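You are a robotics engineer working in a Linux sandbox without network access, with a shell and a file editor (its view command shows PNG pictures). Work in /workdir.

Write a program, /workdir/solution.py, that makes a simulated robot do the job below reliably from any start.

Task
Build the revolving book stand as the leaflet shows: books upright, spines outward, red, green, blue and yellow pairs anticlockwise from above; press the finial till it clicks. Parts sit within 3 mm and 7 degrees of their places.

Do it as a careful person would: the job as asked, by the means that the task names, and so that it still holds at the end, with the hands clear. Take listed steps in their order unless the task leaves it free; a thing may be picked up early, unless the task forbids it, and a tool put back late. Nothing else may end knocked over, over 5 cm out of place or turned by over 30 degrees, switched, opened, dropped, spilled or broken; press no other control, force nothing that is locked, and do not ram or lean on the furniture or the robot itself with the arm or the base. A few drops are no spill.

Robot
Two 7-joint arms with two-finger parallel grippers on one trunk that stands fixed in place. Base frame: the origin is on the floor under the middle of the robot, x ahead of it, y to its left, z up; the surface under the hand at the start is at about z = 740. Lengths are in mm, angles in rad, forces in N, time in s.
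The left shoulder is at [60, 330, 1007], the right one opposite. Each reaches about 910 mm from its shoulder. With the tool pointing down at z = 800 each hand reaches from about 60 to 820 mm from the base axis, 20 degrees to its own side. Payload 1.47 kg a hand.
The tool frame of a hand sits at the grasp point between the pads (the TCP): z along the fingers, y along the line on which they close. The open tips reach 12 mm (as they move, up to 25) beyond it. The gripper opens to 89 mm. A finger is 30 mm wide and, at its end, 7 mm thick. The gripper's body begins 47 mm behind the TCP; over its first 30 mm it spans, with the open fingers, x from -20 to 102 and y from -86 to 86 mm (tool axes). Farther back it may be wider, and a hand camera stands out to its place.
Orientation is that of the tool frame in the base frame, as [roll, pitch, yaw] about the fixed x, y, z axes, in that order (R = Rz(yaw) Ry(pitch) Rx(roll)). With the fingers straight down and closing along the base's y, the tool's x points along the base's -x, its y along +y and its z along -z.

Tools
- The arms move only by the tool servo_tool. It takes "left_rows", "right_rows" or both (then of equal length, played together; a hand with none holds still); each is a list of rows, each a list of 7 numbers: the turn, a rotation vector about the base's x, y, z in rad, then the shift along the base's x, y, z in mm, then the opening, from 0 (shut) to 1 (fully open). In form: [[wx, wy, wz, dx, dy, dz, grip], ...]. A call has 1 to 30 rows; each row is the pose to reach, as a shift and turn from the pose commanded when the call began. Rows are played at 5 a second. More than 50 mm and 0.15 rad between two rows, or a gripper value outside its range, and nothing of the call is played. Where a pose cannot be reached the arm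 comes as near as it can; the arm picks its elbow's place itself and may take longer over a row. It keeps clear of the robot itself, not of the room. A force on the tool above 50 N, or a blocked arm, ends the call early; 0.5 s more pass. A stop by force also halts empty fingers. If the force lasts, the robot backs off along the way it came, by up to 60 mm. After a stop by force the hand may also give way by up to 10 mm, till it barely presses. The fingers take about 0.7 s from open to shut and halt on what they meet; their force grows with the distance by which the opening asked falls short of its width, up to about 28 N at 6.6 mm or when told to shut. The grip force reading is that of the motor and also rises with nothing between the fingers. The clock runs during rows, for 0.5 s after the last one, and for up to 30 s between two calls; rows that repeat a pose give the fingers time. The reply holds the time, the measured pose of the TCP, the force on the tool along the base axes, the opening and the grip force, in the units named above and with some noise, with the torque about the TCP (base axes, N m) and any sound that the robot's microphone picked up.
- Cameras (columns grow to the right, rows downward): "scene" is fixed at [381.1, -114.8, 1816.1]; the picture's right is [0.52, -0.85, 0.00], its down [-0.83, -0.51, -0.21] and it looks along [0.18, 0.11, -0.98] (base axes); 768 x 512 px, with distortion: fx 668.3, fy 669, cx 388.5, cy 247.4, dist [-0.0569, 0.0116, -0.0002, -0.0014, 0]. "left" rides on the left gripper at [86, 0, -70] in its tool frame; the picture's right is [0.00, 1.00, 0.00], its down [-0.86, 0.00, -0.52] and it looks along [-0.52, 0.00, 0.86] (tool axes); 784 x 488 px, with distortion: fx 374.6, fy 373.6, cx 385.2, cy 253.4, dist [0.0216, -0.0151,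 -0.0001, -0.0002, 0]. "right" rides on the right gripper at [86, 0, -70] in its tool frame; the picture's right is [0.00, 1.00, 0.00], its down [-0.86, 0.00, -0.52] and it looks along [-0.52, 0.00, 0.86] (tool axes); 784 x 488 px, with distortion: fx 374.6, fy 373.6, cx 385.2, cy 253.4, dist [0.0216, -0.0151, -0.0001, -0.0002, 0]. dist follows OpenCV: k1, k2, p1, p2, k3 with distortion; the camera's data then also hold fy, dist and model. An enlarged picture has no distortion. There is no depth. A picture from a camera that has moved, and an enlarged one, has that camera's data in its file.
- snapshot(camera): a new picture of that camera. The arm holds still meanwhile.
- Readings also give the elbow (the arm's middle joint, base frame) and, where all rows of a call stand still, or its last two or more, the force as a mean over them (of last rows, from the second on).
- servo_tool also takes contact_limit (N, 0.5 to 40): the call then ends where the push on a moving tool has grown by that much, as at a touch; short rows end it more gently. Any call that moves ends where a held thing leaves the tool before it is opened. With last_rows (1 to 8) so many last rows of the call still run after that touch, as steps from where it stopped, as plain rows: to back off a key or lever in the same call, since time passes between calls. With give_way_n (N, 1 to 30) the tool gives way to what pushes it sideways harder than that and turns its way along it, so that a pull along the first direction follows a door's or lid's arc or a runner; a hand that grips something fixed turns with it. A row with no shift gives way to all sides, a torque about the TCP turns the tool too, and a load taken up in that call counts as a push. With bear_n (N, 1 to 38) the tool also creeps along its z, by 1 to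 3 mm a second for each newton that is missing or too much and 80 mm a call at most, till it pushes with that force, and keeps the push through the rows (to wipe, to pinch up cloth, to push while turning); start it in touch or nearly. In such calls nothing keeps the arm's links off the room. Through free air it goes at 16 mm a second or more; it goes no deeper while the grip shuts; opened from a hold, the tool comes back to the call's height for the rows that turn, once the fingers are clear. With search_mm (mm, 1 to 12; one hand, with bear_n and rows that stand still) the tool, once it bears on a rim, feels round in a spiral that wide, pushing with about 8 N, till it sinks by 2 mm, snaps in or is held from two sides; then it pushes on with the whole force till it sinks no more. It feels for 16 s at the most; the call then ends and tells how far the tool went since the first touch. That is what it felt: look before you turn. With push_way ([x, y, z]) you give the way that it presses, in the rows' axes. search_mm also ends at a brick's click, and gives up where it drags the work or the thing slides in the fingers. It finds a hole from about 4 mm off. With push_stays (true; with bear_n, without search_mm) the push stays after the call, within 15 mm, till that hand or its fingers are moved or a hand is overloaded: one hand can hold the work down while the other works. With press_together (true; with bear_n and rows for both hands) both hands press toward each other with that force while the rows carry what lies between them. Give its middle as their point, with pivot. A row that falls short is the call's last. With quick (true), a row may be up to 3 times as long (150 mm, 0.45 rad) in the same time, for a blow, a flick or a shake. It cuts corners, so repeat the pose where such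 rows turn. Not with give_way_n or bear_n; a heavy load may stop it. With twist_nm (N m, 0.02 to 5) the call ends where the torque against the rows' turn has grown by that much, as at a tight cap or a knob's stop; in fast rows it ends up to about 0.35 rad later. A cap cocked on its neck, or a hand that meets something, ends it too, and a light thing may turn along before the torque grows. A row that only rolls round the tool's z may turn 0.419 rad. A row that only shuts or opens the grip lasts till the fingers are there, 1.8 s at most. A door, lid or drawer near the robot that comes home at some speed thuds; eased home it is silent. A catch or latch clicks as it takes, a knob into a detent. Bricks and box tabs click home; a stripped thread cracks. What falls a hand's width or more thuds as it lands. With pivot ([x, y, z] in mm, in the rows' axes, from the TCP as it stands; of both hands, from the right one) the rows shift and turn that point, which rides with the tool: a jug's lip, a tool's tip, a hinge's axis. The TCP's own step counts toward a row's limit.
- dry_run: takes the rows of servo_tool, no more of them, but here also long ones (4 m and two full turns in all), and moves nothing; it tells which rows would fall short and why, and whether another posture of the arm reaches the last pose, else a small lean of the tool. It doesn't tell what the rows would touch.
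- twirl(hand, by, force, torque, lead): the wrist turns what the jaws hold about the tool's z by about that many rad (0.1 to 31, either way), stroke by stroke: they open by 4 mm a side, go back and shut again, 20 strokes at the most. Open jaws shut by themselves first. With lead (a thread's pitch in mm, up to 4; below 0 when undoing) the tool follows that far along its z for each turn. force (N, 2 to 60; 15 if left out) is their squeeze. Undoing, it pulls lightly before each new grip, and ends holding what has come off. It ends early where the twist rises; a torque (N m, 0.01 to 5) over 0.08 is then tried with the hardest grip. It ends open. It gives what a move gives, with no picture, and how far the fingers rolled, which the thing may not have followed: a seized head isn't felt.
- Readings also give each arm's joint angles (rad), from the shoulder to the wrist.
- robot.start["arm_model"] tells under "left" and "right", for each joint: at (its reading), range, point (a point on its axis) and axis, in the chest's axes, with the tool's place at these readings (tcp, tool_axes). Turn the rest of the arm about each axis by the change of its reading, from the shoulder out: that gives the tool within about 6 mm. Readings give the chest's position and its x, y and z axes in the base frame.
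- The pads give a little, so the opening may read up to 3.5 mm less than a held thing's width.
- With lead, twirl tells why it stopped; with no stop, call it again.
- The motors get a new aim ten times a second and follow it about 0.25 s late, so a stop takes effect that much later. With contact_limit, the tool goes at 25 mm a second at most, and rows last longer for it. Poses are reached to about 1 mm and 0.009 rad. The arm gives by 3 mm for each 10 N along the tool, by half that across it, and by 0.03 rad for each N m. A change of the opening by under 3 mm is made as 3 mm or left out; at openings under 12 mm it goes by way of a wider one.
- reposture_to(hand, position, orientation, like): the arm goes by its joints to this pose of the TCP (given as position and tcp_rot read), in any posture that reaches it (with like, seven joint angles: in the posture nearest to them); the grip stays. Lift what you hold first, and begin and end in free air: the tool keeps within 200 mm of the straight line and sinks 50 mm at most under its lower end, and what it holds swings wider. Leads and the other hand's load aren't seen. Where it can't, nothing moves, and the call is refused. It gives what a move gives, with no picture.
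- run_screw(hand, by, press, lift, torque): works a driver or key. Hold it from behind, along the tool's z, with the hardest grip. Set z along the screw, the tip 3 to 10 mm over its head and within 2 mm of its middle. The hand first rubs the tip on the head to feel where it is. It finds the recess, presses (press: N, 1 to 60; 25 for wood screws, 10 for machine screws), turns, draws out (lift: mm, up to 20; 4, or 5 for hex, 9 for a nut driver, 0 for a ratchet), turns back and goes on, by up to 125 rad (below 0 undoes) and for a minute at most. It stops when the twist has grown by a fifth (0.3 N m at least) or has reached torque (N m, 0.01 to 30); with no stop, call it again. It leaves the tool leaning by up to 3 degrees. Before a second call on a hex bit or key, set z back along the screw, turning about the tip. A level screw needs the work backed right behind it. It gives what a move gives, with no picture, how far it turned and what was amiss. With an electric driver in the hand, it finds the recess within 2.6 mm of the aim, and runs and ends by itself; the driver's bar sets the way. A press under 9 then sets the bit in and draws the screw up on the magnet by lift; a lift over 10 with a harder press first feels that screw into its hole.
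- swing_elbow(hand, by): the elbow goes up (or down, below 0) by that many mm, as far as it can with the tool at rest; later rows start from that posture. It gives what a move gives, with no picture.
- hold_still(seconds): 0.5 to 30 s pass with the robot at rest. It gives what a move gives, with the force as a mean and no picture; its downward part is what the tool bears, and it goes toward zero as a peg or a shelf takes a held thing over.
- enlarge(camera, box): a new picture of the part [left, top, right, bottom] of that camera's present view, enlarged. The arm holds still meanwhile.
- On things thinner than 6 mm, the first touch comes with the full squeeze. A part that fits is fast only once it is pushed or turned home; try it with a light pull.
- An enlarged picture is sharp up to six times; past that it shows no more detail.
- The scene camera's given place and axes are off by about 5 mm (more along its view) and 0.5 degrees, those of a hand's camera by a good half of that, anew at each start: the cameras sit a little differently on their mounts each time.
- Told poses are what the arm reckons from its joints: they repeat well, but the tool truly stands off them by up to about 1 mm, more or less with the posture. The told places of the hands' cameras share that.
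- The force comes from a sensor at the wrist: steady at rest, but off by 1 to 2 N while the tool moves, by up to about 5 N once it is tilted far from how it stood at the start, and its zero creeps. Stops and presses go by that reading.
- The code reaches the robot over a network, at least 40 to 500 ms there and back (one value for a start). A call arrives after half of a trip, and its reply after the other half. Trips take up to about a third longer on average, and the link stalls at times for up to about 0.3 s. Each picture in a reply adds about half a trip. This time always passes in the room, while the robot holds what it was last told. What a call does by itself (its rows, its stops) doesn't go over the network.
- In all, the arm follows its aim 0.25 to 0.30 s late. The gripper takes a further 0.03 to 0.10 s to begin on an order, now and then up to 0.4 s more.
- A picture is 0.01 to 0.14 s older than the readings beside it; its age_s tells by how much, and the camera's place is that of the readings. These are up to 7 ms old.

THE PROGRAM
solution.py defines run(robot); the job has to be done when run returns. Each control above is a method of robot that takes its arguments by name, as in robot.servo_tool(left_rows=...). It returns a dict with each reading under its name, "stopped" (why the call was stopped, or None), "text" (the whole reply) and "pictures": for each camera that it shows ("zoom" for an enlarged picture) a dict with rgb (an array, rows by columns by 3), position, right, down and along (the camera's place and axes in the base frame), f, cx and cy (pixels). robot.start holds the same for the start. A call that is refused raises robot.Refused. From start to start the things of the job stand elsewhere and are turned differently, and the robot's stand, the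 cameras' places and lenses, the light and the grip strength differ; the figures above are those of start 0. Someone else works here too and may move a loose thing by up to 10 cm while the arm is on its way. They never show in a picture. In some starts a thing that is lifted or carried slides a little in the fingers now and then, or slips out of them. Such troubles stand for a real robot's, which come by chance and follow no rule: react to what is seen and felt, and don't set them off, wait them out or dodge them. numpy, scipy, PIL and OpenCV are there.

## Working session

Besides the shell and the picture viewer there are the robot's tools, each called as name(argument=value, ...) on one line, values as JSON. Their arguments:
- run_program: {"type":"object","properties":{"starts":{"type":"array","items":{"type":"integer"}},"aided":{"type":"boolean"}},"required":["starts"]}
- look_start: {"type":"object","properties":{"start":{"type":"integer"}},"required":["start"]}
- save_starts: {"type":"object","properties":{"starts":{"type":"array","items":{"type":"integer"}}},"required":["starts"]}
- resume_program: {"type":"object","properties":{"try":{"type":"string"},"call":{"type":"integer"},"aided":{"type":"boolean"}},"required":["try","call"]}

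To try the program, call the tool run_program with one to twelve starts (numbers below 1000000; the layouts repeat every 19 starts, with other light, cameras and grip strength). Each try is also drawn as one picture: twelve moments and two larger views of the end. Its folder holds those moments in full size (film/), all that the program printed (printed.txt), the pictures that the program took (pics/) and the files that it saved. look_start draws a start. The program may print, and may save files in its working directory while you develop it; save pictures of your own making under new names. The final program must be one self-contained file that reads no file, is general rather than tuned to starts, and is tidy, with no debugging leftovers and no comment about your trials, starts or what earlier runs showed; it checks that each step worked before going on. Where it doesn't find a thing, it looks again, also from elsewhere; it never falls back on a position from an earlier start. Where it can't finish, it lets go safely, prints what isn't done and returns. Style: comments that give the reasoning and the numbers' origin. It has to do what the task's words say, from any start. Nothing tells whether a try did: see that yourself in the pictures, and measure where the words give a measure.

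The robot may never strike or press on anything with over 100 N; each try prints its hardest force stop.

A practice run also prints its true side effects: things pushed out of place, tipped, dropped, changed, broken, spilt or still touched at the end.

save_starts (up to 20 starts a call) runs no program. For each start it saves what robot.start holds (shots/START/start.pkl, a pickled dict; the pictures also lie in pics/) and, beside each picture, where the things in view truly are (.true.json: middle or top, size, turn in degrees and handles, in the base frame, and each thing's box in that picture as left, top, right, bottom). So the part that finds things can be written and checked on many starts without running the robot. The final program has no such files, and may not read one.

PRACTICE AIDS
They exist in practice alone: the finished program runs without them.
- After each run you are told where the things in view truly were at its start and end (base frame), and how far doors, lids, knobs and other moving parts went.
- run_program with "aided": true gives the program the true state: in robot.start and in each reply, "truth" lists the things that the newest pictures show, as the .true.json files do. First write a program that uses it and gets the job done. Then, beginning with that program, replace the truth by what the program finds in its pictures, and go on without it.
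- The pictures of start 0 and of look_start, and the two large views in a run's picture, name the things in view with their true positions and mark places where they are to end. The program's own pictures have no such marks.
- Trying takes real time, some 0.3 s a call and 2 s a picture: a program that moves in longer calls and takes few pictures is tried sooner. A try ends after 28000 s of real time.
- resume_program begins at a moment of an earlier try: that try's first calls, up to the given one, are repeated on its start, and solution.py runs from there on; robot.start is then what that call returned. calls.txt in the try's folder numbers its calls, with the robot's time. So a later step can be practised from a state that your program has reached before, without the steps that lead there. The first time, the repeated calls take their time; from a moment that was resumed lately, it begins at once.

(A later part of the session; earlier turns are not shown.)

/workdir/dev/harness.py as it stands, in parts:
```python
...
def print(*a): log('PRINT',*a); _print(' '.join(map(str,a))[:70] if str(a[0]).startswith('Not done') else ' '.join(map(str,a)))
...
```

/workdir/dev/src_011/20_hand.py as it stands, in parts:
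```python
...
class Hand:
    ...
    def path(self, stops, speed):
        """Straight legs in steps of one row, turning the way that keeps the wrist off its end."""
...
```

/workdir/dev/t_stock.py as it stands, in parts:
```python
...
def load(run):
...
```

```bash
cd /workdir && cat dev/lg.sh; W=200 dev/lg.sh 073_start250 50 72 ' \. '; ls runs/072_start250 runs/072_start250/pics | head -60
```

```text
#!/bin/bash
# lg.sh RUN [from call] [to call] [egrep pattern]
awk -v a=${2:-0} -v b=${3:-99999} '$1>=a&&$1<=b' /workdir/runs/$1/log.txt | grep -E -- "${4:-.}" | sed 's/  */ /g; s/\[ /[/g; s/ \]/]/g; s/the force on the tool changed by as much.*/TOUCH/; s/(.contact_limit., /CL/' | cut -c1-${W:-200}
50 121 . l ser 3 [44.6 0.2 -30.8] -> [517.5, -56.5, 945.6] F [-0.1, 0.3, -0.1] o 29.50 j357 [-0.2 0.09 2.22 1.2] 
51 122 . l ser 2 [-0. -0. -5.] -> [517.2, -56.1, 941.0] F [0.1, 0.4, 0.0] o 29.50 j357 [-0.2 0.09 2.22 1.18] 
53 124 . l ser 2 [0.1 0.1 -12.] -> [517.6, -56.2, 929.5] F [0.0, 0.2, -0.2] o 29.50 j357 [-0.2 0.1 2.21 1.15] 
54 127 . l ser 12 [-0. -0. -59.3] CL5) -> [517.6, -56.5, 869.4] F [0.1, 0.3, -0.1] o 29.50 j357 [-0.19 0.11 2.2 1.01] 
55 128 . l ser 1 [0. 0. 0.] -> [517.2, -56.5, 869.6] F [-1.4, 0.7, 0.4] o 7.90 j357 [-0.19 0.11 2.21 1.01] 
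57 130 . l ser 2 [-0. 0. 4.] -> [517.1, -56.4, 869.7] F [1.7, -1.7, -6.7] o 7.90 j357 [-0.19 0.11 2.21 1.01] 
58 131 . l ser 2 [-0. -0. 7.4] -> [517.4, -56.0, 881.4] F [0.4, 0.0, -10.1] o 7.90 j357 [-0.19 0.11 2.21 1.04] 
59 132 . l ser 3 [-0. -0. 14.9] -> [517.3, -56.1, 895.6] F [0.1, 0.3, -11.0] o 7.90 j357 [-0.19 0.1 2.21 1.07] 
60 134 . l ser 4 [0. 0. 96.3] -> [517.6, -55.9, 992.3] F [0.0, 0.1, -10.4] o 7.90 j357 [-0.2 0.09 2.22 1.32] 
61 136 . l ser 2 [2.7 -14.1 -0.3] -> [520.1, -69.9, 992.2] F [0.0, 0.6, -10.9] o 7.90 j357 [-0.19 0.09 2.24 1.35] 
62 140 . l ser 20 [0. -0. -98.3] CL6) -> [520.1, -70.1, 893.6] F [0.1, 0.3, -10.5] o 7.90 j357 [-0.18 0.1 2.23 1.1] 
63 142 . l ser 2 [0. -0. -2.] -> [520.5, -70.1, 892.1] F [0.0, 0.4, -10.5] o 7.90 j357 [-0.18 0.1 2.23 1.09] 
64 144 . l ser 7 [0. 0. -9.] CL3) -> [520.3, -70.1, 883.3] F [0.3, 0.3, -10.9] o 7.90 j357 [-0.18 0.1 2.22 1.07] 
65 145 . l ser 2 [0. 0. -9.8] CL6) -> [520.1, -69.8, 872.9] F [-0.1, 0.1, -11.3] o 7.90 j357 [-0.17 0.11 2.22 1.05] 
66 147 . l ser 6 [0. 0. -7.4] CL3) -> [520.3, -70.6, 870.3] F [-0.1, 0.3, -8.8] o 7.90 j357 [-0.17 0.11 2.22 1.04] {'stopped': "stopped in row 6 (left hand): TOUCH
67 149 . l ser 1 [0. 0. 0.] -> [520.3, -70.9, 869.1] F [-0.1, -0.1, -0.1] o 29.50 j357 [-0.17 0.11 2.22 1.04] 
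68 150 . l ser 4 [0. 0. 30.] -> [520.0, -70.0, 899.2] F [-0.1, 0.4, -0.2] o 29.50 j357 [-0.18 0.1 2.23 1.11] 
69 152 . l ser 3 [0. 0. 46.] -> [520.1, -70.0, 945.2] F [0.0, 0.0, -0.1] o 29.50 j357 [-0.18 0.09 2.23 1.22] 
71 154 . l ser 5 [41.7 127.8 0.] -> [561.4, 58.1, 944.9] F [0.0, 0.2, 0.0] o 45.70 j357 [-0.28 0.11 2.26 1.14] 
runs/072_start250:
calls.txt
film
film.png
pics
printed.txt
solution.py

runs/072_start250/pics:
000_left.json
000_left.png
000_right.json
000_right.png
000_scene.json
000_scene.png
010_right.json
010_right.png
015_right.json
015_right.png
017_right.json
017_right.png
021_right.json
021_right.png
028_left.json
028_left.png
032_left.json
032_left.png
036_left.json
036_left.png
041_left.json
041_left.png
046_left.json
046_left.png
049_left.json
049_left.png
051_left.json
051_left.png
055_left.json
055_left.png
058_left.json
058_left.png
061_zoom.json
061_zoom.png
064_zoom.json
064_zoom.png
069_left.json
069_left.png
084_left.json
084_left.png
087_left.json
087_left.png
089_left.json
089_left.png
093_left.json
093_left.png
096_zoom.json
096_zoom.png
099_zoom.json
099_zoom.png
1001_zoom.json
```

```bash
cd /workdir && python3 - <<'E'
import json,glob,os,re
fs=sorted(glob.glob('runs/072_start250/pics/*.json'),key=lambda f:int(os.path.basename(f).split('_')[0]))
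for f in fs:
    n=int(os.path.basename(f).split('_')[0])
    if 55<=n<=135:
        j=json.load(open(f))
        print(os.path.basename(f), {k:(v if not isinstance(v,list) else [round(x,2) for x in v]) for k,v in j.items() if k in('position','along','clock','time','age_s')})
E
sed -n 140,190p src/40_job.py; grep -n "def attempt" -A60 src/40_job.py
```

```text
055_left.json {'position': [698.2, 252.6, 1015.2], 'along': [-0.43, -0.28, -0.86], 'age_s': 0.029}
058_left.json {'position': [585.0, 285.6, 1015.4], 'along': [0.25, -0.45, -0.86], 'age_s': 0.02}
061_zoom.json {'position': [472.0, 29.9, 1046.5], 'along': [0.0, -0.52, -0.86], 'age_s': 0.047}
064_zoom.json {'position': [517.5, 30.5, 1010.0], 'along': [0.0, -0.52, -0.86], 'age_s': 0.017}
069_left.json {'position': [517.2, 30.4, 938.9], 'along': [-0.0, -0.52, -0.86], 'age_s': 0.024}
084_left.json {'position': [552.3, 64.5, 1028.7], 'along': [-0.14, -0.5, -0.86], 'age_s': 0.027}
087_left.json {'position': [640.5, -87.1, 1029.5], 'along': [-0.5, 0.13, -0.86], 'age_s': 0.026}
089_left.json {'position': [490.8, -181.4, 1029.4], 'along': [0.11, 0.51, -0.85], 'age_s': 0.039}
093_left.json {'position': [392.4, -36.7, 1029.0], 'along': [0.51, -0.09, -0.85], 'age_s': 0.023}
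096_zoom.json {'position': [430.4, -9.8, 1045.3], 'along': [0.52, 0.0, -0.86], 'age_s': 0.026}
099_zoom.json {'position': [430.4, -54.7, 1010.5], 'along': [0.51, -0.0, -0.86], 'age_s': 0.039}
103_left.json {'position': [429.8, -54.8, 938.5], 'along': [0.52, -0.0, -0.85], 'age_s': 0.036}
119_zoom.json {'position': [433.1, -69.7, 1014.5], 'along': [0.52, -0.01, -0.85], 'age_s': 0.019}
122_zoom.json {'position': [584.3, -26.1, 1015.0], 'along': [-0.13, 0.5, -0.86], 'age_s': 0.045}
125_zoom.json {'position': [626.9, -13.8, 888.9], 'along': [-0.13, 0.5, -0.86], 'age_s': 0.031}
126_left.json {'position': [627.0, -13.8, 889.1], 'along': [-0.13, 0.5, -0.86], 'age_s': 0.047}
131_zoom.json {'position': [627.5, -14.2, 842.2], 'along': [-0.13, 0.5, -0.86], 'age_s': 0.035}
        if fit.support < FAINT or norm(fit.pose.p - goal.p) > 3:
            raise Trouble(f"the {thing} does not sit in its place")

    def build_in(self, thing, seat=None):
        self.loose.remove(thing)
        self.built.append(thing)
        thing.seat = seat

    def take_out(self, shape, seat):
        """Counts the part at a seat, if there is one, as loose again."""
        for thing in self.built_at(shape, seat):
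            self.built.remove(thing)
            self.loose.append(thing)
            return thing

    def look_over(self):
        for hand in (self.right, self.left):
            if not self.overviews[hand.side]:
                self.survey(hand)
        self.loose = [thing for thing in self.loose if thing.shape in PARTS_OF["right"]]
        deck = spot_lower_deck(self.overviews["left"], self.table)
        self.calibrate_on(self.left, deck)
        self.loose.append(deck)
        self.review(self.left)

    def set_up_right(self):
        self.calibrate_on(self.right, self.deck)
        self.loose = [thing for thing in self.loose if thing.shape in PARTS_OF["left"]]
        # A part that has been overlooked could be knocked over on the way to its neighbour.
        for attempt in range(3):
            self.survey(self.right, attempt)
            if not self.lacks(self.right):
                break

    # ----- Parts that go over the spindle -----

    def site_foot(self):
        """The foot stays where it is if both arms reach all round it, nothing tall is near and it
        does not hem the finial in; else it goes to the nearest bare spot where that holds."""
        foot = self.wanted(FOOT)
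        places, bare = self.spots(foot)
        places = np.vstack([foot.pose.p, places[bare > 76]])
        lack = self.awkwardness(places, foot)
        for finial in self.loose_ones(FINIAL):
            if not self.rate_grasps(self.left, any_grasps(finial), self.obstacles(finial), 3):
                lack += np.maximum(115 - distances(places, finial.middle[None]), 0)
        best = np.argmin(lack + 0.02 * distances(places, places[:1]) + 5 * (np.arange(len(places)) > 0))
        if best:
            self.move_foot(foot, places[best])

    def move_foot(self, foot, place):
64:    def attempt(self, name, hand, step):
65-        """Does a step; after any trouble it frees the hand, looks afresh and tries again."""
66-        self.hints, self.tried, self.doubted = [], [], []
67-        place = None
68-        for attempt in range(ATTEMPTS):
69-            idle = None
70-            try:
71-                if attempt and self.table:
72-                    self.recover(hand, place, attempt)
73-                elif self.site is not None:
74-                    self.slide_back(self.working)
75-                self.use(hand)
76-                idle = hand.aim
77-                step()
78-                return True
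79-            except self.troubles as trouble:
80-                print(f"{name}, attempt {attempt + 1}: {trouble}")
81-                if self.trying:
82-                    self.tried.append(self.trying)
83-                elif self.working.thing and isinstance(trouble, OutOfReach):
84-                    self.tried.append(self.working.grasp)    # another grasp leads to another posture
85-                self.trying = None
86-                if not attempt or idle not in (None, hand.aim):
87-                    place = self.working.pose.p
88-        return False
89-
90-    def recover(self, hand, place, attempt):
91-        """Looks where the trouble arose, and over ever more of the table while a part is missing."""
92-        self.free(self.working)
93-        self.use(hand)
94-        self.look_round(hand, place, attempt)
95-        for looker in (hand, self.left if hand is self.right else self.right):
96-            if self.lacks(hand):
97-                self.survey(looker, attempt)
98-
99-    def free(self, hand):
100-        """Puts a load back where it came from. After a slip the fingers may have shut on the spindle."""
101-        if hand.thing:
102-            self.set_down(hand, hand.thing.home)
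103-        elif hand.opening > hand.asked_opening + 3:
104-            hand.set_opening(hand.opening + 9)
105-
106-    def let_go(self, hand):
107-        """The last resort: lowers a load where it is until it rests."""
108-        if hand.thing:
109-            hand.lower(TABLE)
110-            hand.release()
111-
112-    def wanted(self, shape, cover=None, ease=lambda thing: 0):
113-        """A loose part of a kind: one that has fallen beside the stand, where it may be in the way,
114-        or else the easiest."""
115-        found = self.loose_ones(shape, cover)
116-        if not found:
117-            raise Trouble(f"no {Thing(shape, None, cover)} is in sight")
118-        return max(found, key=lambda thing: (norm((thing.middle - self.spindle)[:2]) < 150, ease(thing)))
119-
120-    def arrived(self, shape, goal, cover=None, within=(3, 3, 4)):
121-        """A loose part that is at its place already, as when it slipped on the last stretch."""
122-        self.hints.append(Thing(shape, goal))
123-        return next((thing for thing in self.loose_ones(shape, cover) if thing.pose.R[2, 2] > 0.995
124-                     and (abs(goal.inverse()(thing.pose.p)) < within).all()), None)
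```

```bash
cd /workdir && cat > solution.py <<'E'
def run(robot):
    print(robot.start["text"][:1200])
    robot.snapshot(camera="left")
    print(robot.hold_still(seconds=1)["text"][:600])
E
```

```text
(no output)
```

resume_program(try="072_start250", call=59)

```text
start 250: the program ran to its end; ended at 140 s after 2 calls; force stops 1, the hardest at 50 N; side effects: none; picture: runs/074_start250/film.png
truly, at the start (base frame, mm): weighted foot middle [517.0, -57.0, 818.0], turned -95.0 degrees; bearing ring middle [605.0, 69.0, 752.0], turned 31.0 degrees; lower deck middle [621.0, 208.0, 795.0], turned -90.0 degrees; top deck middle [452.0, 243.0, 759.0], turned -90.0 degrees; partition middle [405.0, 95.0, 792.0], turned -90.0 degrees; turned post middle [430.0, -241.0, 799.0], turned -90.0 degrees; miniature book middle [574.0, -300.0, 783.0], turned 53.0 degrees; miniature book middle [484.0, -350.0, 783.0], turned -105.0 degrees; partition middle [447.0, 95.0, 792.0], turned -90.0 degrees; turned post middle [430.0, -297.0, 799.0], turned -90.0 degrees; miniature book middle [513.0, -238.0, 783.0], turned -94.0 degrees; miniature book middle [605.0, -412.0, 783.0], turned -86.0 degrees; partition middle [489.0, 95.0, 792.0], turned -90.0 degrees; turned post middle [430.0, -353.0, 799.0], turned -90.0 degrees; miniature book middle [398.0, -480.0, 775.0], turned -14.0 degrees; miniature book middle [605.0, -238.0, 783.0], turned -92.0 degrees
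truly, at the end (base frame, mm): weighted foot middle [517.0, -56.0, 818.0], turned -95.0 degrees; lower deck middle [621.0, 208.0, 795.0], turned -90.0 degrees; top deck middle [452.0, 243.0, 759.0], turned -90.0 degrees; partition middle [405.0, 95.0, 792.0], turned -90.0 degrees; turned post middle [430.0, -241.0, 799.0], turned -90.0 degrees; miniature book middle [574.0, -300.0, 783.0], turned 53.0 degrees; miniature book middle [484.0, -350.0, 783.0], turned -105.0 degrees; partition middle [447.0, 95.0, 792.0], turned -90.0 degrees; turned post middle [430.0, -297.0, 799.0], turned -90.0 degrees; miniature book middle [513.0, -238.0, 783.0], turned -94.0 degrees; miniature book middle [605.0, -412.0, 783.0], turned -86.0 degrees; partition middle [489.0, 95.0, 792.0], turned -90.0 degrees; turned post middle [430.0, -353.0, 799.0], turned -90.0 degrees; miniature book middle [398.0, -480.0, 775.0], turned -14.0 degrees; miniature book middle [605.0, -238.0, 783.0], turned -92.0 degrees; partition middle [531.0, 95.0, 792.0], turned -90.0 degrees
clock: 137.6
left_position: [517.8, -57.5, 896.2]
left_tcp_rot: [3.138, 0.003, 1.573]
left_ft_force: [-0.1, 0.2, 0.0]
left_moment: [-0.02, -0.03, 0.02]
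left_opening: 11.5
left_grasp_force: 0.1
left_joint angles: [0.843, 0.501, -0.176, 1.58, 0.098, 1.066, 2.213]
left_elbow: [190.1, 196.9, 1239.1]
right_position: [299.9, -569.9, 1060.3]
right_tcp_rot: [3.136, 0.002, 0.002]
right_ft_force: [0.1, -0.2, 0.1]
right_moment: [0.02, 0.0, 0.01]
right_opening: 0.0
right_grasp_force: 18.6
right_joint angles: [-0.494, -0.492, -0.225, 2.225, -0.112, 1.398, -0.674]
right_elbow: [-28.0, -295.9, 1288.9]
left joints allow a turn about the tool's z of: [5.76, -1.222]
chest position: [-0.0, -0.1, 1007.1]
chest axes: [[1.0, 0.0, 0.0], [0.0, 1.0, 0.0], [0.0, 0.0, 1.0]]
stops so far: 1, the hardest at 50 N
stopped in row 3 (left hand): the force on the tool passed its limit at 50 N (the readings are from after the stop); the commanded pose is now the measured one
clock: 139.6
left_position: [517.0, -57.2, 894.1]
left_tcp_rot: [3.138, 0.005, 1.573]
left_ft_force: [0.0, 0.3, -0.1]
left_mean force: [-0.05, 0.4, 0.03]
left_moment: [-0.04, -0.01, 0.0]
left_opening: 9.7
left_grasp_force: 0.0
left_joint angles: [0.845, 0.499, -0.176, 1.588, 0.099, 1.058, 2.213]
left_elbow: [190.1, 196.9, 1240.1]
right_position: [299.9, -569.9, 1060.3]
right_tcp_rot: [3.136, 0.002, 0.002]
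right_ft_force: [0.1, -0.1, 0.1]
right_mean force: [0.0, -0.11, 0.18]
right_moment: [0.02, 0.01, 0.0]
right_opening: 0.0
right_grasp_force: 19.0
right_joint angles: [-0.494, -0.492, -0.225, 2
```

```bash
cd /workdir && cp keep/solution_072.py solution.py && md5sum solution.py; ls runs | tail -2
```

```text
f7a92a63111274a4511bfcb0cb21b017  solution.py
073_start250
074_start250
```

```bash
cd /workdir && for s in 250 246; do echo == $s; grep -n "reposture_to" runs/072_start$s/calls.txt | tr '\n' ';'; echo; done; sed -n 150,215p runs/072_start250/calls.txt | awk '{printf "%s:%s:%s  ", $1,$2,substr($4,1,3)}'; echo; grep -n "def pick" -A60 src/30_bench.py; grep -n "def take" -A32 src/30_bench.py
```

```text
== 250
4:4 10.8 s reposture_to;20:20 48.4 s reposture_to;255:255 461.0 s reposture_to;728:728 1194.4 s reposture_to;
== 246
3:3 9.2 s reposture_to;19:19 47.1 s reposture_to;642:642 1012.5 s reposture_to;1133:1133 1789.0 s reposture_to;
150:301.4:ser  151:304.2:ser  152:304.4:enl  153:306.6:ser  154:308.0:ser  155:308.2:enl  156:309.5:ser  157:311.6:ser  158:313.0:ser  159:313.2:enl  160:314.4:ser  161:315.6:ser  162:316.9:ser  163:318.6:ser  164:320.4:ser  165:320.6:enl  166:322.7:ser  167:323.8:ser  168:324.0:enl  169:325.5:ser  170:327.6:ser  171:332.3:ser  172:333.9:ser  173:336.1:ser  174:337.2:ser  175:338.7:ser  176:338.9:enl  177:340.3:ser  178:340.5:enl  179:344.9:ser  180:346.4:swi  181:349.9:ser  182:351.2:swi  183:351.4:sna  184:354.7:ser  185:355.7:swi  186:355.9:sna  187:357.1:swi  188:359.2:ser  189:360.3:swi  190:360.5:sna  191:361.6:swi  192:363.8:ser  193:364.8:swi  194:365.0:sna  195:366.2:swi  196:369.3:ser  197:370.5:swi  198:370.7:sna  199:372.4:swi  200:377.0:ser  201:377.2:sna  202:379.6:ser  203:381.4:swi  204:381.6:sna  205:384.1:ser  206:384.3:sna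  207:387.5:ser  208:388.7:swi  209:388.9:sna  210:401.7:swi  211:405.0:ser  212:408.5:ser  213:408.7:enl  214:410.3:ser  215:411.6:ser  
375:    def pick(self, hand, thing):
376-        """Takes a thing by the chosen grasp and lifts it clear of its rack or neighbours."""
377-        grasp, way = self.trying, self.trying.way
378-        ready = grasp.shifted(way / way[2] * (hand.aim.p[2] - 12 - grasp.p[2]))
379-        if hand.aim.angle_to(ready) > 0.2:
380-            ready = grasp.shifted(way / way[2] * (thing.top + 10 - lowest(grasp, finger_boxes(grasp.opening))))
381-            hand.travel(hand.lifted(ready), opening=grasp.opening)
382-            blocked = hand.feel(ready, 25, 5)
383-        else:
384-            blocked = hand.go(ready, opening=grasp.opening)
385-        idle = hand.force, hand.twist
386-        if blocked or (hand.feel(grasp, 25, 5) and (hand.pose.p - grasp.p) @ way > 2.5):
387-            raise Trouble(f"the fingers met something on their way to the {thing}")
388-        hand.set_opening(0)
389-        if not grasp.width - 3.5 < hand.opening < (grasp.opening if grasp.askew else grasp.width + 3.5):
390-            hand.set_opening(grasp.opening)
391-            raise Trouble(f"the fingers missed the {thing}")
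392-        # The pads square the thing to the line on which they close, and centre it.
393-        closing = hand.pose.R[:, 1]
394-        thing.turn_by(np.cross(grasp.R[:, 1], closing) @ thing.pose.R)
395-        if thing.shape in SAME_UPSIDE_DOWN and thing.pose.R[:, 2] @ grasp.R[:, 2] > 0:
396-            thing.turn_by([0, PI, 0])
397-        hand.thing, hand.grasp, self.trying = thing, grasp, None
398-        hand.hold(thing.pose.shifted(closing * ((hand.pose.p - thing.middle) @ closing)))
399-        thing.home = thing.pose
400-        self.hints.append(thing.at(thing.home))
401-        self.trace_load(hand)
402-        under = self.covered(thing)
403-        if len(under):
404-            out = min((side.R[:, 0] * (78 - (under @ side.R[:, 0]).min()) for side in SIDES), key=norm)
405-            hand.feel(hand.aim.shifted(self.deck.pose.R @ out + UP), 25, 5)
406-        hand.draw_out(way, *idle)
407-
408-    def take(self, user, thing, grasps=work_grasps):
409-        """Takes a thing by one of `grasps`, after moving it or standing it up if none has room."""
410-        for _ in range(5):
411-            hand = self.fetcher(user, thing)
412-            self.use(hand)
413-            if self.hemmed_in(hand, thing, grasps) and self.give_way(hand, thing):
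414-                continue
415-            self.sight(hand, thing, grasps)
416-            ready = self.choose(hand, thing, grasps)
417-            if not self.trying:
418-                self.make_room(hand, thing)
419-                continue
420-            self.pick(hand, thing)
421-            if ready and hand is user:
422-                return
423-            self.set_aside(hand)
424-            if thing.shape is BOOK and thing.home.R[2, 2] < 0.85:
425-                # Its label may have been out of sight while it lay.
426-                hand.travel(thing.pose @ tool_pose([90, 0, 200], 0.0) if thing.stands else hand.aim)
427-                self.read_book(thing, [hand.look(thing.cloud)])
428-        raise Trouble(f"the {thing} cannot be got ready")
429-
430-    def make_room(self, hand, thing):
431-        """Puts aside a loose part that hems a thing in: one that frees it, or else the nearest.
432-        A post stays in its rack, as it cannot stand elsewhere."""
433-        def can_take(part, *without):
434-            return bool(self.rate_grasps(hand, any_grasps(part), self.obstacles(part, *without)))
435-        near = [other for other in self.others(thing, *self.built) if norm(other.middle - thing.middle) < 130
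142:    def take_stock(self, views, shapes, fallen=False):
143-        """Looks for the missing things of these shapes: places that fit by colour, then by outline."""
144-        for shape in shapes:
145-            wanted = [cover for kind, cover in self.missing() if kind is shape]
146-            if not wanted:
147-                continue
148-            plan = Plan(views, self.others() + self.table.boards, self.table.area)
149-            trials = [(score, pose, False) for score, pose in FINDERS[shape](plan)]
150-            trials += [(0.55, hint.pose, False) for hint in self.hints + self.table.racked if hint.shape is shape]
151-            for cover in set(wanted) if fallen else []:
152-                known = self.others() + self.table.fixtures
153-                rivals = {other for _, other in self.missing()} - {cover, None}
154-                poses = find_fallen(Thing(shape, Pose(), cover), views, known, rivals, self.table.area)
155-                if shape is POST:
156-                    poses += find_lying_posts(Plan(views, known, self.table.area))
157-                    poses += find_covered_posts(views, known, self.table.area, self.spindle)
158-                trials += [(score, pose, True) for score, pose in poses]
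159-            rated = []
160-            for score, pose, anyhow in trials:
161-                thing = Thing(shape, pose)
162-                if not self.taken(thing):
163-                    support = self.recognise(thing, views, 3, anyhow)
164-                    if shape is BOOK and anyhow and support > FAINT:
165-                        support = self.read_book(thing, views)
166-                        support -= cloth_evidence(thing, views, self.others()) if thing.cover == "blue" else 0
167-                    # One view alone is easily fooled, as by a tray's rim seen end on.
168-                    score += support - 0.3 * max(1.8 - times_seen(thing, views), 0)
169-                    score -= 0.15 * sum(norm(place - thing.middle) < 10 for place in self.doubted)
170-                    if support > FAINT and score > 1.0:
171-                        rated.append((score, thing))
172-            found = []
173-            for _, thing in sorted(rated, key=lambda pair: -pair[0]):
174-                if len(found) < len(wanted) and not self.taken(thing) and self.possible(thing):
--
182:    def taken(self, thing):
183-        """Whether a supposed thing is only a known one over again, or a drawing on the leaflet."""
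184-        return (any(distances(thing.middle[None], board.cloud)[0] < 8 for board in self.table.boards)
185-                or any(norm(thing.middle - other.middle) < 20 and FOOT not in (other.shape, thing.shape)
186-                       for other in self.others()))
187-
188-    def possible(self, thing):
189-        """Whether a thing can truly be there: not sunk into the table or into another part."""
190-        cloud = thing.cloud
191-        sunk = sum((gaps_to(cloud, other.pose, other.shape.boxes) == 0).mean() for other in self.others(thing))
192-        return thing.bottom > TABLE - 7 and (thing.stands or thing.shape not in BROAD) and sunk < 0.15
193-
194-    def restock(self, views, things, shapes, fallen):
195-        """Checks that these things are still where they were, and looks for those that are not."""
196-        for thing in things:
197-            if self.recognise(thing, views) < SEEN:
198-                self.loose.remove(thing)
199-        self.take_stock(views, shapes, fallen)
200-
201-    def survey(self, hand, attempt=0):
202-        """Looks over an arm's half of the table, on later attempts from other places."""
203-        self.use(hand)
204-        aside = turn_z(2.4 * attempt)[:, 1] * 50 * (attempt > 1)
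205-        views = []
206-        for x, y, heading in LOOKOUTS[hand.side]:
207-            lookout = tool_pose(aside + [x, y, 1070], heading, CAMERA_TILT)
208-            if not views and not self.overviews[hand.side]:
209-                hand.straighten(lookout)
210-            hand.travel(lookout, opening=0)
211-            views.append(hand.look())
212-        hand.balance = np.median([view.felt_balance() for view in views], axis=0)
213-        self.overviews[hand.side] = views
214-        self.review(hand, attempt > 0)
--
408:    def take(self, user, thing, grasps=work_grasps):
409-        """Takes a thing by one of `grasps`, after moving it or standing it up if none has room."""
410-        for _ in range(5):
411-            hand = self.fetcher(user, thing)
412-            self.use(hand)
413-            if self.hemmed_in(hand, thing, grasps) and self.give_way(hand, thing):
414-                continue
415-            self.sight(hand, thing, grasps)
416-            ready = self.choose(hand, thing, grasps)
417-            if not self.trying:
418-                self.make_room(hand, thing)
419-                continue
420-            self.pick(hand, thing)
421-            if ready and hand is user:
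422-                return
423-            self.set_aside(hand)
424-            if thing.shape is BOOK and thing.home.R[2, 2] < 0.85:
425-                # Its label may have been out of sight while it lay.
426-                hand.travel(thing.pose @ tool_pose([90, 0, 200], 0.0) if thing.stands else hand.aim)
427-                self.read_book(thing, [hand.look(thing.cloud)])
428-        raise Trouble(f"the {thing} cannot be got ready")
429-
430-    def make_room(self, hand, thing):
431-        """Puts aside a loose part that hems a thing in: one that frees it, or else the nearest.
432-        A post stays in its rack, as it cannot stand elsewhere."""
433-        def can_take(part, *without):
434-            return bool(self.rate_grasps(hand, any_grasps(part), self.obstacles(part, *without)))
435-        near = [other for other in self.others(thing, *self.built) if norm(other.middle - thing.middle) < 130
436-                and not (other.shape in (FOOT, POST) and other.stands) and can_take(other)]
437-        if not near:
438-            self.tried = []
439-            raise Trouble(f"there is no room for the fingers round the {thing}")
440-        self.take(hand, max(near, key=lambda other: (can_take(thing, other), -norm(other.middle - thing.middle))),
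```

```bash
cd /workdir && sed -n 1,63p src/40_job.py; sed -n 238,420p src/40_job.py
```

```text
# ---------------------------------------------------------------------------------------------
# The leaflet's steps.
# ---------------------------------------------------------------------------------------------

ATTEMPTS = 12


def next_offset(misses, offset, pushed, pitch):
    """Where to aim after a miss. A tapered lead-in pushes the load toward its hole, so such a push
    is followed, twice at most. Else the aims spread outward evenly, as a sunflower's seeds lie."""
    if 0.5 < norm(pushed[:2]) < 2 and misses % 3:
        return offset + 1.5 * at_height(pushed, 0)
    return pitch * np.sqrt(misses) * turn_z(2.4 * misses)[:, 0]


def leanings(thing):
    """A part's pose and, for a partition, the two that the play in its slot allows."""
    leans = (0, -0.07, 0.07) if thing.shape is PARTITION else (0,)
    return [nudged(thing.pose, [0, 0, 0, lean, 0, 0], UP * SLOT_DEPTH / 2) for lean in leans]


class Job(Bench):
    """Each step starts from what is seen to be there, so it can be repeated after a mishap."""

    def __init__(self, robot):
        super().__init__(robot)
        self.flaws = {}
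        # A picture with nothing usable in it may only fail deep in the arithmetic.
        self.troubles = Trouble, robot.Refused, ValueError, IndexError, cv2.error

    def steps(self):
        left, right = self.left, self.right
        # Side 2 faces the robot, as the red pair faces the reader in the leaflet.
        books = [(f"{cover} book {number + 1}", cover, seat)
                 for side, cover in enumerate(PAIRS) for number, seat in enumerate(BOOK_SEATS[(side + 2) % 4])]
        return [("looking the kit over", left, self.look_over),
                ("the foot", left, self.site_foot),
                ("the bearing ring", left, self.fit_ring),
                ("the lower deck", left, self.fit_lower_deck),
                ("setting up the right camera", right, self.set_up_right),
                *[(f"partition {side + 1}", left, partial(self.fit_partition, side)) for side in range(4)],
                *[(f"post {number}", right, partial(self.fit_post, number)) for number in range(1, 5)],
                *[(book[0], right, partial(self.fit_book, *book)) for book in books],
                ("checking the posts", right, self.check_posts),
                *[(f"checking {book[0]}", right, partial(self.fit_book, *book)) for book in reversed(books)],
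                *[(f"checking partition {side + 1}", left, partial(self.right_partition, side)) for side in range(4)],
                ("the top deck", left, self.fit_top_deck),
                ("the finial", left, self.fit_finial)]

    def work(self, steps):
        for done, step in enumerate(steps):
            if not self.attempt(*step):
                print("Not done:", ", ".join(name for name, _, _ in steps[done:]))
                break
        for flaw in self.flaws.values():
            print("Not right:", flaw)
        for hand in (self.left, self.right):
            for action in (self.free, self.let_go, self.park):
                try:
                    action(hand)
                except self.troubles as trouble:
                    print(f"clearing the {hand.side} hand: {trouble}")

            self.thread(hand, ring.pose.yaw, SPINDLE_TOP - 66)
            self.leave(hand, upright(at_height(self.spindle, height)))

    def fit_lower_deck(self):
        hand, foot, deck = self.left, self.wanted(FOOT), self.wanted(LOWER_DECK)
        if not self.arrived(LOWER_DECK, upright(at_height(self.spindle, DECK_SEAT))):
            self.fit_ring()
            # The stand would cover, or bar the gripper from, a finial that lies close by.
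            finial = self.wanted(FINIAL)
            if norm((finial.middle - self.spindle)[:2]) < 175:
                self.take(hand, finial, any_grasps)
                self.set_aside(hand)
            self.take(hand, deck)
            self.see_foot(hand, 0.0, 175)
            self.thread(hand, 0.0, DECK_SEAT)
            self.leave(hand, upright(at_height(self.spindle, DECK_SEAT)))
        self.deck = deck
        self.loose = [thing for thing in self.loose if thing.shape not in (FOOT, RING, LOWER_DECK)]
        self.built = [foot, Thing(RING, foot.pose.shifted(UP * FOOT_HEIGHT)), deck]

    def fit_top_deck(self):
        hand, top = self.left, self.wanted(TOP_DECK)
        if not self.arrived(TOP_DECK, upright(at_height(self.spindle, TOP_SEAT), self.deck.pose.yaw)):
            # The top deck will hide the stand, so this hand measures it beforehand.
            hand.travel(tool_pose(at_height(self.spindle, 980), hand.bearing(self.spindle)), opening=FULL_OPENING)
            self.see_deck(hand)
            self.take(hand, top)
            yaw = top.pose.yaw + wrap(self.deck.pose.yaw - top.pose.yaw, PI / 2)
            self.thread(hand, yaw, TOP_SEAT)
            self.leave(hand, upright(at_height(self.spindle, TOP_SEAT), yaw))
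        for thing in self.built:
            thing.seat = top.pose.inverse() @ thing.pose
        self.build_in(top)
        self.deck = top

    def fit_finial(self):
        hand, goal = self.left, upright(at_height(self.spindle, FINIAL_SEAT))
        if any(finial.top < SPINDLE_TOP + 8 for finial in self.loose_ones(FINIAL)) or not self.see_finial(hand, goal):
            self.take(hand, self.wanted(FINIAL))
            hand.clicked = False
            # A tilted hand clears the top deck only across the middle of a side.
            yaws = self.deck.pose.yaw - heading_of(hand.holding_at(goal)) + np.arange(4) * PI / 2
            self.thread(hand, self.easiest(hand, [upright(goal.p + UP * 20, yaw) for yaw in yaws]).yaw, SPINDLE_TOP - 7)
            hand.release(50)
            if not self.see_finial(hand, goal):
                raise Trouble("the finial is not on the spindle")
        self.press_finial(hand)
        if not (hand.clicked and self.see_finial(hand, goal)):
            raise Trouble("the finial has not clicked home")

    def see_finial(self, hand, goal):
        """Goes above the spindle; True if the finial stands on it."""
        hand.rise(SPINDLE_TOP + 45)
        hand.travel(tool_pose(at_height(goal.p, SPINDLE_TOP + 70), hand.bearing(goal.p)), opening=50)
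        return best_fit(FINIAL, goal, [hand.look(goal(FINIAL.cloud))], np.array([1, 1, 2, 0.02, 0.02, 0])).support > 0.6

    def press_finial(self, hand):
        """Presses with the shut fingertips, about 4 N harder at each step, until the click is heard.
        The arm bends sideways under the push, so it is steered not to drag the stand along."""
        hand.set_opening(0)
        above, idle = hand.aim, hand.force
        hand.feel(above.shifted(-UP * 18), 25, 4)
        hand.feel(above.shifted(-UP * 32), 7, 4)
        for _ in range(16):
            push = hand.force - idle
            if hand.clicked or push[2] > 37:
                break
            hand.play(hand.leg(hand.aim, hand.aim.shifted(at_height(0.15 * push, -2)), 4))
        hand.go(above, speed=60)

    # ----- Parts that stand on the lower deck -----

    def easiest(self, hand, goals):
        """Of like goals the one with room for the hand, the camera outward and the wrist at ease."""
        points, rated = self.obstacles(hand.thing), []
        for goal in goals:
            tool, outward = hand.holding_at(goal), at_height(goal.p - self.spindle, 0)
            rated.append((min(hand.room(points, tool, hand.grasp.opening), 10) - 0.3 * hand.strain(tool)
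                          - tool.R[2, 2] * tool.R[:, 0] @ outward / (norm(outward) + 1), tool))
        return hand.best_of(rated, 5) @ hand.held

    def carry(self, hand, goal):
        """Brings the load above its place on the deck. It goes low and round the stand, on the side
        away from the table's edge, so as not to be carried over the work."""
        end = hand.lifted(hand.holding_at(goal), POST_TIPS + 12)
        start, goal = (complex(*(pose.p - self.spindle)[:2]) for pose in (hand.aim, end))
        if abs(start) < 160 or max(hand.aim.R[2, 2], end.R[2, 2]) > -0.99:
            return hand.travel(end)
        loose = [thing.cloud for thing in self.others(hand.thing, *self.built)]
        hand.rise(self.highest(np.vstack([UP * (TRAY + 70), *loose])) + 14)
        first, last = np.angle(start), np.angle(goal)
        if abs(last - first) > 3.4 and abs(last) > 2.4:
            last = first + wrap(last - first)
        # The way meets and leaves a circle of 160 mm round the spindle along its tangents.
        last = np.clip(first, last - 0.9, last + 0.9)
        first += np.clip(last - first, *np.arccos(160 / abs(start)) * np.array([-1, 1]))
        via = [at_height(self.spindle + 160 * turn_z(angle)[:, 0], hand.aim.p[2])
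               for angle in np.linspace(first, last, 8)]
        high = Pose(at_height(via[-1], max(end.p[2], hand.aim.p[2])), end.R)
        hand.go(high, via)
        hand.ease()
        hand.go(end)

    def filled(self, shape, seat):
        """Whether a socket holds its part, be it only by a lucky slip."""
        thing = self.arrived(shape, self.deck.pose @ seat)
        if thing:
            self.build_in(thing, seat)
        return bool(self.built_at(shape, seat))

    def plug(self, hand, thing, seat):
        """Sets a partition or post into its 9 mm deep socket. Sliding it about would only turn the
        deck along, so after a miss it is lifted and tried again a little to one side."""
        turns, within = (16, 0.6) if thing.shape is POST else (2, 0.35)
        self.take(hand, thing)
        seat = self.deck.pose.inverse() @ self.easiest(
            hand, [self.deck.pose @ seat @ upright([0, 0, 0], 2 * PI * k / turns) for k in range(turns)])
        self.carry(hand, self.deck.pose @ seat)
        self.see_load(hand)
        self.see_deck(hand)
        offset, pitch = np.zeros(3), 0.33 if hand.aim.R[2, 2] < -0.99 else 0.8
        for count in range(24):
            if count % 3 == 0:
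                hand.go(hand.holding_at(self.deck.pose @ seat.shifted(at_height(0.1 * seat.p, 26))), speed=120)
                self.see_load(hand)
                self.see_deck(hand)
            goal = self.deck.pose @ seat
            hand.settle(goal.shifted(UP * 11 + offset), within)
            before = thing.pose.p
            if self.put(hand, goal.p[2], 7 if count else 4):
                self.leave(hand, goal)
                return self.build_in(thing, seat)
            offset = next_offset(count + 1, offset, thing.pose.p - before, pitch)
            hand.go(hand.aim.shifted(UP * (goal.p[2] + 12 - thing.pose.p[2])))
        raise Trouble(f"the {thing} does not go into the deck")

    def fit_partition(self, side):
        if not self.filled(PARTITION, PARTITION_SEATS[side]):
            self.plug(self.left, self.wanted(PARTITION), PARTITION_SEATS[side])

    def right_partition(self, side):
        """A partition has so much play in its slot that a jolt can leave its top 6 mm off, and its
        middle nearly 3. The fingers, closed almost onto it, set it up again. It may rock over to
        either side once more, so each try aims a little further against the lean."""
        hand, name = self.left, f"partition {side + 1}"
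        thing = [thing for thing in self.built if thing.shape is PARTITION][side]
        heading, beyond = min((0, PI), key=lambda heading: hand.strain(top_grasp(thing, heading))), 0
        for _ in range(9):
            hand.travel(hand.lifted(top_grasp(thing, heading)), opening=26)
            view = self.see_deck(hand)
            fit = max((self.fit(thing, [view], 0.4, 0.3, 0.008, 0.01, guess) for guess in leanings(thing)),
                      key=lambda fit: fit.support)
            off = (thing.pose.inverse() @ fit.pose)(PARTITION.size * UP)[1]
            if fit.support > SEEN and abs(off) < 2:
                return
            beyond -= 0.7 * np.sign(off)
            # The tips stay 3 mm above the books.
            if hand.feel(top_grasp(thing, heading, higher=19).shifted(beyond * thing.pose.R[:, 1]), 25, 4):
                raise Trouble(f"the fingers met something on their way to {name}")
            hand.set_opening(6.5)
            hand.set_opening(26)
        self.flaws[name] = f"{name} was not seen to stand upright"

    def fit_post(self, number):
        """Beyond the spindle there is no room for a tilted hand. So upright posts go into the far holes
        and a fallen one into a near hole, whose own post moves on if need be."""
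        seats = sorted(POST_SEATS, key=lambda seat: norm(self.deck.pose(seat.p) - SHOULDER["right"]))
        empty = [seat for seat in seats if not self.filled(POST, seat)]
        if len(seats) - len(empty) < number:
            post = self.wanted(POST, ease=lambda post: post.stands)
            if post.top < DECK_SEAT + PLATE and empty[0] in seats[2:]:
                self.plug(self.right, self.take_out(POST, seats[0]), empty[-1])
                empty = seats[:1]
            self.plug(self.right, post, empty[-1 if post.stands else 0])

    def refit_posts(self):
        for number in range(1, 5):
            self.fit_post(number)

    def check_posts(self):
        self.look_round(self.right, self.spindle)
        self.refit_posts()
```

```bash
cd /workdir && sed -n 210,300p runs/072_start250/calls.txt | awk '{printf "%s:%.1f:%s  ", $1,$2-p,substr($4,1,3); p=$2}'; echo; echo; sed -n 1105,1145p runs/072_start246/calls.txt | awk '{printf "%s:%.1f:%s  ", $1,$2-p,substr($4,1,3); p=$2}'; echo; cat runs/072_start246/printed.txt
```

```text
210:401.7:swi  211:3.3:ser  212:3.5:ser  213:0.2:enl  214:1.6:ser  215:1.3:ser  216:0.2:enl  217:1.3:ser  218:2.1:ser  219:1.1:ser  220:0.2:enl  221:1.4:ser  222:1.1:ser  223:1.4:ser  224:1.3:ser  225:3.5:ser  226:1.7:ser  227:0.2:enl  228:0.5:enl  229:1.9:ser  230:0.2:enl  231:0.5:enl  232:1.3:ser  233:0.9:ser  234:0.9:ser  235:1.0:ser  236:0.9:ser  237:1.8:ser  238:0.2:enl  239:1.4:ser  240:1.2:ser  241:0.9:ser  242:0.9:ser  243:1.0:ser  244:0.9:ser  245:1.7:ser  246:1.0:ser  247:0.2:dry  248:4.7:ser  249:2.5:ser  250:0.2:dry  251:1.3:ser  252:1.2:ser  253:2.7:ser  254:1.0:swi  255:1.0:rep  256:3.3:ser  257:4.7:ser  258:2.8:ser  259:1.1:ser  260:2.3:ser  261:2.2:ser  262:0.9:ser  263:1.6:ser  264:1.2:ser  265:1.5:ser  266:1.3:ser  267:3.8:ser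  268:0.2:sna  269:3.2:ser  270:0.2:sna  271:3.5:ser  272:1.3:swi  273:0.1:sna  274:3.3:ser  275:0.2:sna  276:2.4:ser  277:0.2:enl  278:1.5:ser  279:1.3:ser  280:0.3:enl  281:1.2:ser  282:2.2:ser  283:1.1:ser  284:0.2:enl  285:1.2:ser  286:1.2:ser  287:1.3:ser  288:1.3:ser  289:3.4:ser  290:1.3:swi  291:1.8:ser  292:0.2:enl  293:0.5:enl  294:1.9:ser  295:0.2:enl  296:0.5:enl  297:1.3:ser  298:0.9:ser  299:0.9:ser  300:1.0:ser  

1105:1743.4:enl  1106:1.5:ser  1107:0.2:enl  1108:3.6:ser  1109:0.2:enl  1110:2.4:ser  1111:1.7:ser  1112:0.2:enl  1113:2.7:ser  1114:1.4:ser  1115:4.7:ser  1116:2.8:ser  1117:2.1:ser  1118:1.3:ser  1119:0.3:enl  1120:1.3:ser  1121:1.2:ser  1122:1.3:ser  1123:0.2:dry  1124:1.8:ser  1125:4.7:ser  1126:0.9:ser  1127:0.9:ser  1128:0.2:dry  1129:1.2:ser  1130:1.1:ser  1131:3.1:ser  1132:1.5:swi  1133:1.1:rep  1134:3.1:ser  1135:4.8:ser  1136:3.1:ser  1137:1.2:ser  1138:2.1:ser  1139:1.2:ser  1140:1.9:ser  1141:1.2:ser  1142:1.5:ser  1143:1.7:ser  1144:2.8:ser  1145:0.2:sna  
the lower deck, attempt 1: the finial is not where it was seen
partition 3, attempt 1: the partition slipped out of the fingers
red book 2, attempt 1: the red book slipped out of the fingers
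green book 1, attempt 1: the green book slipped out of the fingers
blue book 1, attempt 1: the blue book slipped out of the fingers
the finial, attempt 1: the left arm fell short of its aim
```

```bash
cd /workdir && cat > solution.py <<'E'
def run(robot):
    t = robot.start["text"]
    print("\n".join(l for l in t.split("\n") if not l.startswith(("right", "chest"))))
    print(robot.dry_run(left_rows=[[0, 0, 0, 0, 0, -10, 0], [0, 0, 0, 0, 0, 20, 0]])["text"][:600])
E
```

```text
(no output)
```

resume_program(try="072_start250", call=246)

```text
start 250: the program ran to its end; ended at 448 s after 1 calls; force stops 1, the hardest at 50 N; side effects: stand wall0 is still touched; picture: runs/075_start250/film.png
truly, at the start (base frame, mm): weighted foot middle [517.0, -57.0, 818.0], turned -95.0 degrees; bearing ring middle [605.0, 69.0, 752.0], turned 31.0 degrees; lower deck middle [621.0, 208.0, 795.0], turned -90.0 degrees; top deck middle [452.0, 243.0, 759.0], turned -90.0 degrees; partition middle [405.0, 95.0, 792.0], turned -90.0 degrees; turned post middle [430.0, -241.0, 799.0], turned -90.0 degrees; miniature book middle [574.0, -300.0, 783.0], turned 53.0 degrees; miniature book middle [484.0, -350.0, 783.0], turned -105.0 degrees; partition middle [447.0, 95.0, 792.0], turned -90.0 degrees; turned post middle [430.0, -297.0, 799.0], turned -90.0 degrees; miniature book middle [513.0, -238.0, 783.0], turned -94.0 degrees; miniature book middle [605.0, -412.0, 783.0], turned -86.0 degrees; partition middle [489.0, 95.0, 792.0], turned -90.0 degrees; turned post middle [430.0, -353.0, 799.0], turned -90.0 degrees; miniature book middle [398.0, -480.0, 775.0], turned -14.0 degrees; miniature book middle [605.0, -238.0, 783.0], turned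 -92.0 degrees
truly, at the end (base frame, mm): weighted foot middle [520.0, -71.0, 818.0], turned -99.0 degrees; lower deck middle [521.0, -71.0, 814.0], turned -90.0 degrees; top deck middle [452.0, 243.0, 759.0], turned -90.0 degrees; partition middle [564.0, -87.0, 825.0], turned 0.0 degrees; turned post middle [430.0, -241.0, 799.0], turned -90.0 degrees; miniature book middle [574.0, -300.0, 783.0], turned 53.0 degrees; miniature book middle [484.0, -350.0, 783.0], turned -105.0 degrees; partition middle [447.0, 95.0, 792.0], turned -90.0 degrees; turned post middle [430.0, -297.0, 799.0], turned -90.0 degrees; miniature book middle [513.0, -238.0, 783.0], turned -94.0 degrees; miniature book middle [605.0, -412.0, 783.0], turned -86.0 degrees; partition middle [489.0, 95.0, 792.0], turned -90.0 degrees; turned post middle [430.0, -353.0, 799.0], turned -90.0 degrees; miniature book middle [398.0, -480.0, 775.0], turned -14.0 degrees; miniature book middle [605.0, -238.0, 783.0], turned -92.0 degrees; partition middle [531.0, 95.0, 792.0], turned -90.0 degrees
clock: 447.6
left_position: [564.1, -86.5, 870.7]
left_tcp_rot: [-3.138, -0.003, 0.007]
left_ft_force: [-1.6, 1.2, 6.5]
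left_moment: [0.14, 0.19, -0.03]
left_opening: 4.7
left_grasp_force: 26.7
left_joint angles: [0.618, 0.733, 0.112, 1.271, -0.087, 1.141, 0.745]
left_elbow: [248.1, 188.9, 1190.1]
left joints allow a turn about the tool's z of: [4.189, -2.618]
stops so far: 1, the hardest at 50 N
every row is in reach
```

```bash
cd /workdir && cp solution.py dev/probe.py; cp keep/solution_072.py solution.py && md5sum solution.py; ls runs | tail -2
```

```text
f7a92a63111274a4511bfcb0cb21b017  solution.py
074_start250
075_start250
```

```bash
cd /workdir && grep -n "def put" -A24 src/*.py | cut -d- -f2- | head -60; ls runs/075_start250; cat runs/075_start250/calls.txt | tail -5
```

```text
src/30_bench.py:562:    def put(self, hand, z, limit):
563-        """Lowers the load till it rests; True if that is at the height `z`. One that seems to stop
564-        short may only have slid down in the fingers."""
565-        hand.lower(z, limit)
566-        if hand.thing.pose.p[2] > z + 2.5:
567-            self.see_load(hand)
568-        return hand.thing.pose.p[2] < z + 3
569-
570-    def set_down(self, hand, goal, level=CROSSING):
571-        """Carries the load over a level, and lets go once it rests. A heavy load that slides in the
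572-        fingers feels like a touch, so an early touch counts only if it comes again at the same height."""
573-        thing, height = hand.thing, np.inf
574-        hand.travel(hand.lifted(hand.holding_at(goal), level), level=level)
575-        if not hand.feel(hand.holding_at(goal.shifted(UP * 24)), 25, 6):
576-            hand.settle(goal.shifted(UP * 22))
577-        while goal.p[2] + 3 < thing.pose.p[2] < height - 2:
578-            height = thing.pose.p[2]
579-            hand.lower(goal.p[2], 3)
580-        hand.release()
581-        hand.go(hand.aim.shifted(UP * 30), speed=60)
582-        hand.rise()
583-
584-    def spots(self, foot=None):
585-        """Places on the table, and how much bare felt there is round each, or would be without the foot."""
586-        places, bare = self.table.spots(self.spindle, 0 if not foot else 110 if self.deck else 75)
calls.txt
film
film.png
printed.txt
solution.py
243 443.9 s servo_tool
244 444.9 s servo_tool
245 446.7 s servo_tool
246 447.6 s servo_tool
247 447.9 s dry_run
```

```bash
cd /workdir && cat > solution.py <<'E'
def show(r):
    print(r["left_position"], r["left_ft_force"], r["stopped"], "|", [l for l in r["text"].split("\n") if not l.startswith(("right", "chest", "left", "clock", "stops"))])
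def run(robot):
    show(robot.start)
    show(robot.servo_tool(left_rows=[[0, 0, 0, 0, 0, round(-7 * k / 6, 1), 0] for k in range(1, 7)], contact_limit=7))
    show(robot.servo_tool(left_rows=[[0, 0, 0, 0, 0, -4.6, 0]], contact_limit=14))
    show(robot.hold_still(seconds=1))
    for k in range(5):
        show(robot.servo_tool(left_rows=[[0, 0, 0, 0, 0, 3, 0]] * 2))
E
```

```text
(no output)
```

resume_program(try="072_start250", call=244)

```text
start 250: the program ran to its end; ended at 453 s after 8 calls; force stops 1, the hardest at 50 N; side effects: stand wall0 is still touched; picture: runs/076_start250/film.png
truly, at the start (base frame, mm): weighted foot middle [517.0, -57.0, 818.0], turned -95.0 degrees; bearing ring middle [605.0, 69.0, 752.0], turned 31.0 degrees; lower deck middle [621.0, 208.0, 795.0], turned -90.0 degrees; top deck middle [452.0, 243.0, 759.0], turned -90.0 degrees; partition middle [405.0, 95.0, 792.0], turned -90.0 degrees; turned post middle [430.0, -241.0, 799.0], turned -90.0 degrees; miniature book middle [574.0, -300.0, 783.0], turned 53.0 degrees; miniature book middle [484.0, -350.0, 783.0], turned -105.0 degrees; partition middle [447.0, 95.0, 792.0], turned -90.0 degrees; turned post middle [430.0, -297.0, 799.0], turned -90.0 degrees; miniature book middle [513.0, -238.0, 783.0], turned -94.0 degrees; miniature book middle [605.0, -412.0, 783.0], turned -86.0 degrees; partition middle [489.0, 95.0, 792.0], turned -90.0 degrees; turned post middle [430.0, -353.0, 799.0], turned -90.0 degrees; miniature book middle [398.0, -480.0, 775.0], turned -14.0 degrees; miniature book middle [605.0, -238.0, 783.0], turned -92.0 degrees
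truly, at the end (base frame, mm): weighted foot middle [520.0, -71.0, 818.0], turned -99.0 degrees; lower deck middle [520.0, -71.0, 813.0], turned -90.0 degrees; top deck middle [452.0, 243.0, 759.0], turned -90.0 degrees; partition middle [564.0, -86.0, 835.0], turned 1.0 degrees; turned post middle [430.0, -241.0, 799.0], turned -90.0 degrees; miniature book middle [574.0, -300.0, 783.0], turned 53.0 degrees; miniature book middle [484.0, -350.0, 783.0], turned -105.0 degrees; partition middle [447.0, 95.0, 792.0], turned -90.0 degrees; turned post middle [430.0, -297.0, 799.0], turned -90.0 degrees; miniature book middle [513.0, -238.0, 783.0], turned -94.0 degrees; miniature book middle [605.0, -412.0, 783.0], turned -86.0 degrees; partition middle [489.0, 95.0, 792.0], turned -90.0 degrees; turned post middle [430.0, -353.0, 799.0], turned -90.0 degrees; miniature book middle [398.0, -480.0, 775.0], turned -14.0 degrees; miniature book middle [605.0, -238.0, 783.0], turned -92.0 degrees; partition middle [531.0, 95.0, 792.0], turned -90.0 degrees
[563.8, -86.5, 874.4] [-0.3, 0.3, 0.0] None | []
[564.1, -86.6, 874.4] [-0.6, 0.3, 1.0] stopped in row 6 (left hand): the force on the tool changed by as much as was asked; the commanded pose now lies on the row's line, as far along as the tool got | ["stopped in row 6 (left hand): the force on the tool changed by as much as was asked; the commanded pose now lies on the row's line, as far along as the tool got"]
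[564.5, -86.5, 874.3] [-1.1, 0.9, 6.0] None | []
[564.5, -86.6, 874.4] [-1.0, 0.6, 6.3] None | []
[564.3, -86.2, 874.5] [-0.4, -0.6, 3.2] None | []
[563.9, -85.6, 875.5] [-0.5, 0.0, -0.2] None | []
[564.1, -85.8, 878.4] [-0.2, 0.2, -0.1] None | []
[564.4, -86.1, 881.4] [-0.4, 0.2, -0.2] None | []
[564.2, -85.6, 884.4] [-0.1, 0.0, -0.4] None | []
```

```bash
cd /workdir && cp solution.py dev/probe.py; cp keep/solution_072.py solution.py && md5sum solution.py; ls runs | tail -2
```

```text
f7a92a63111274a4511bfcb0cb21b017  solution.py
075_start250
076_start250
```

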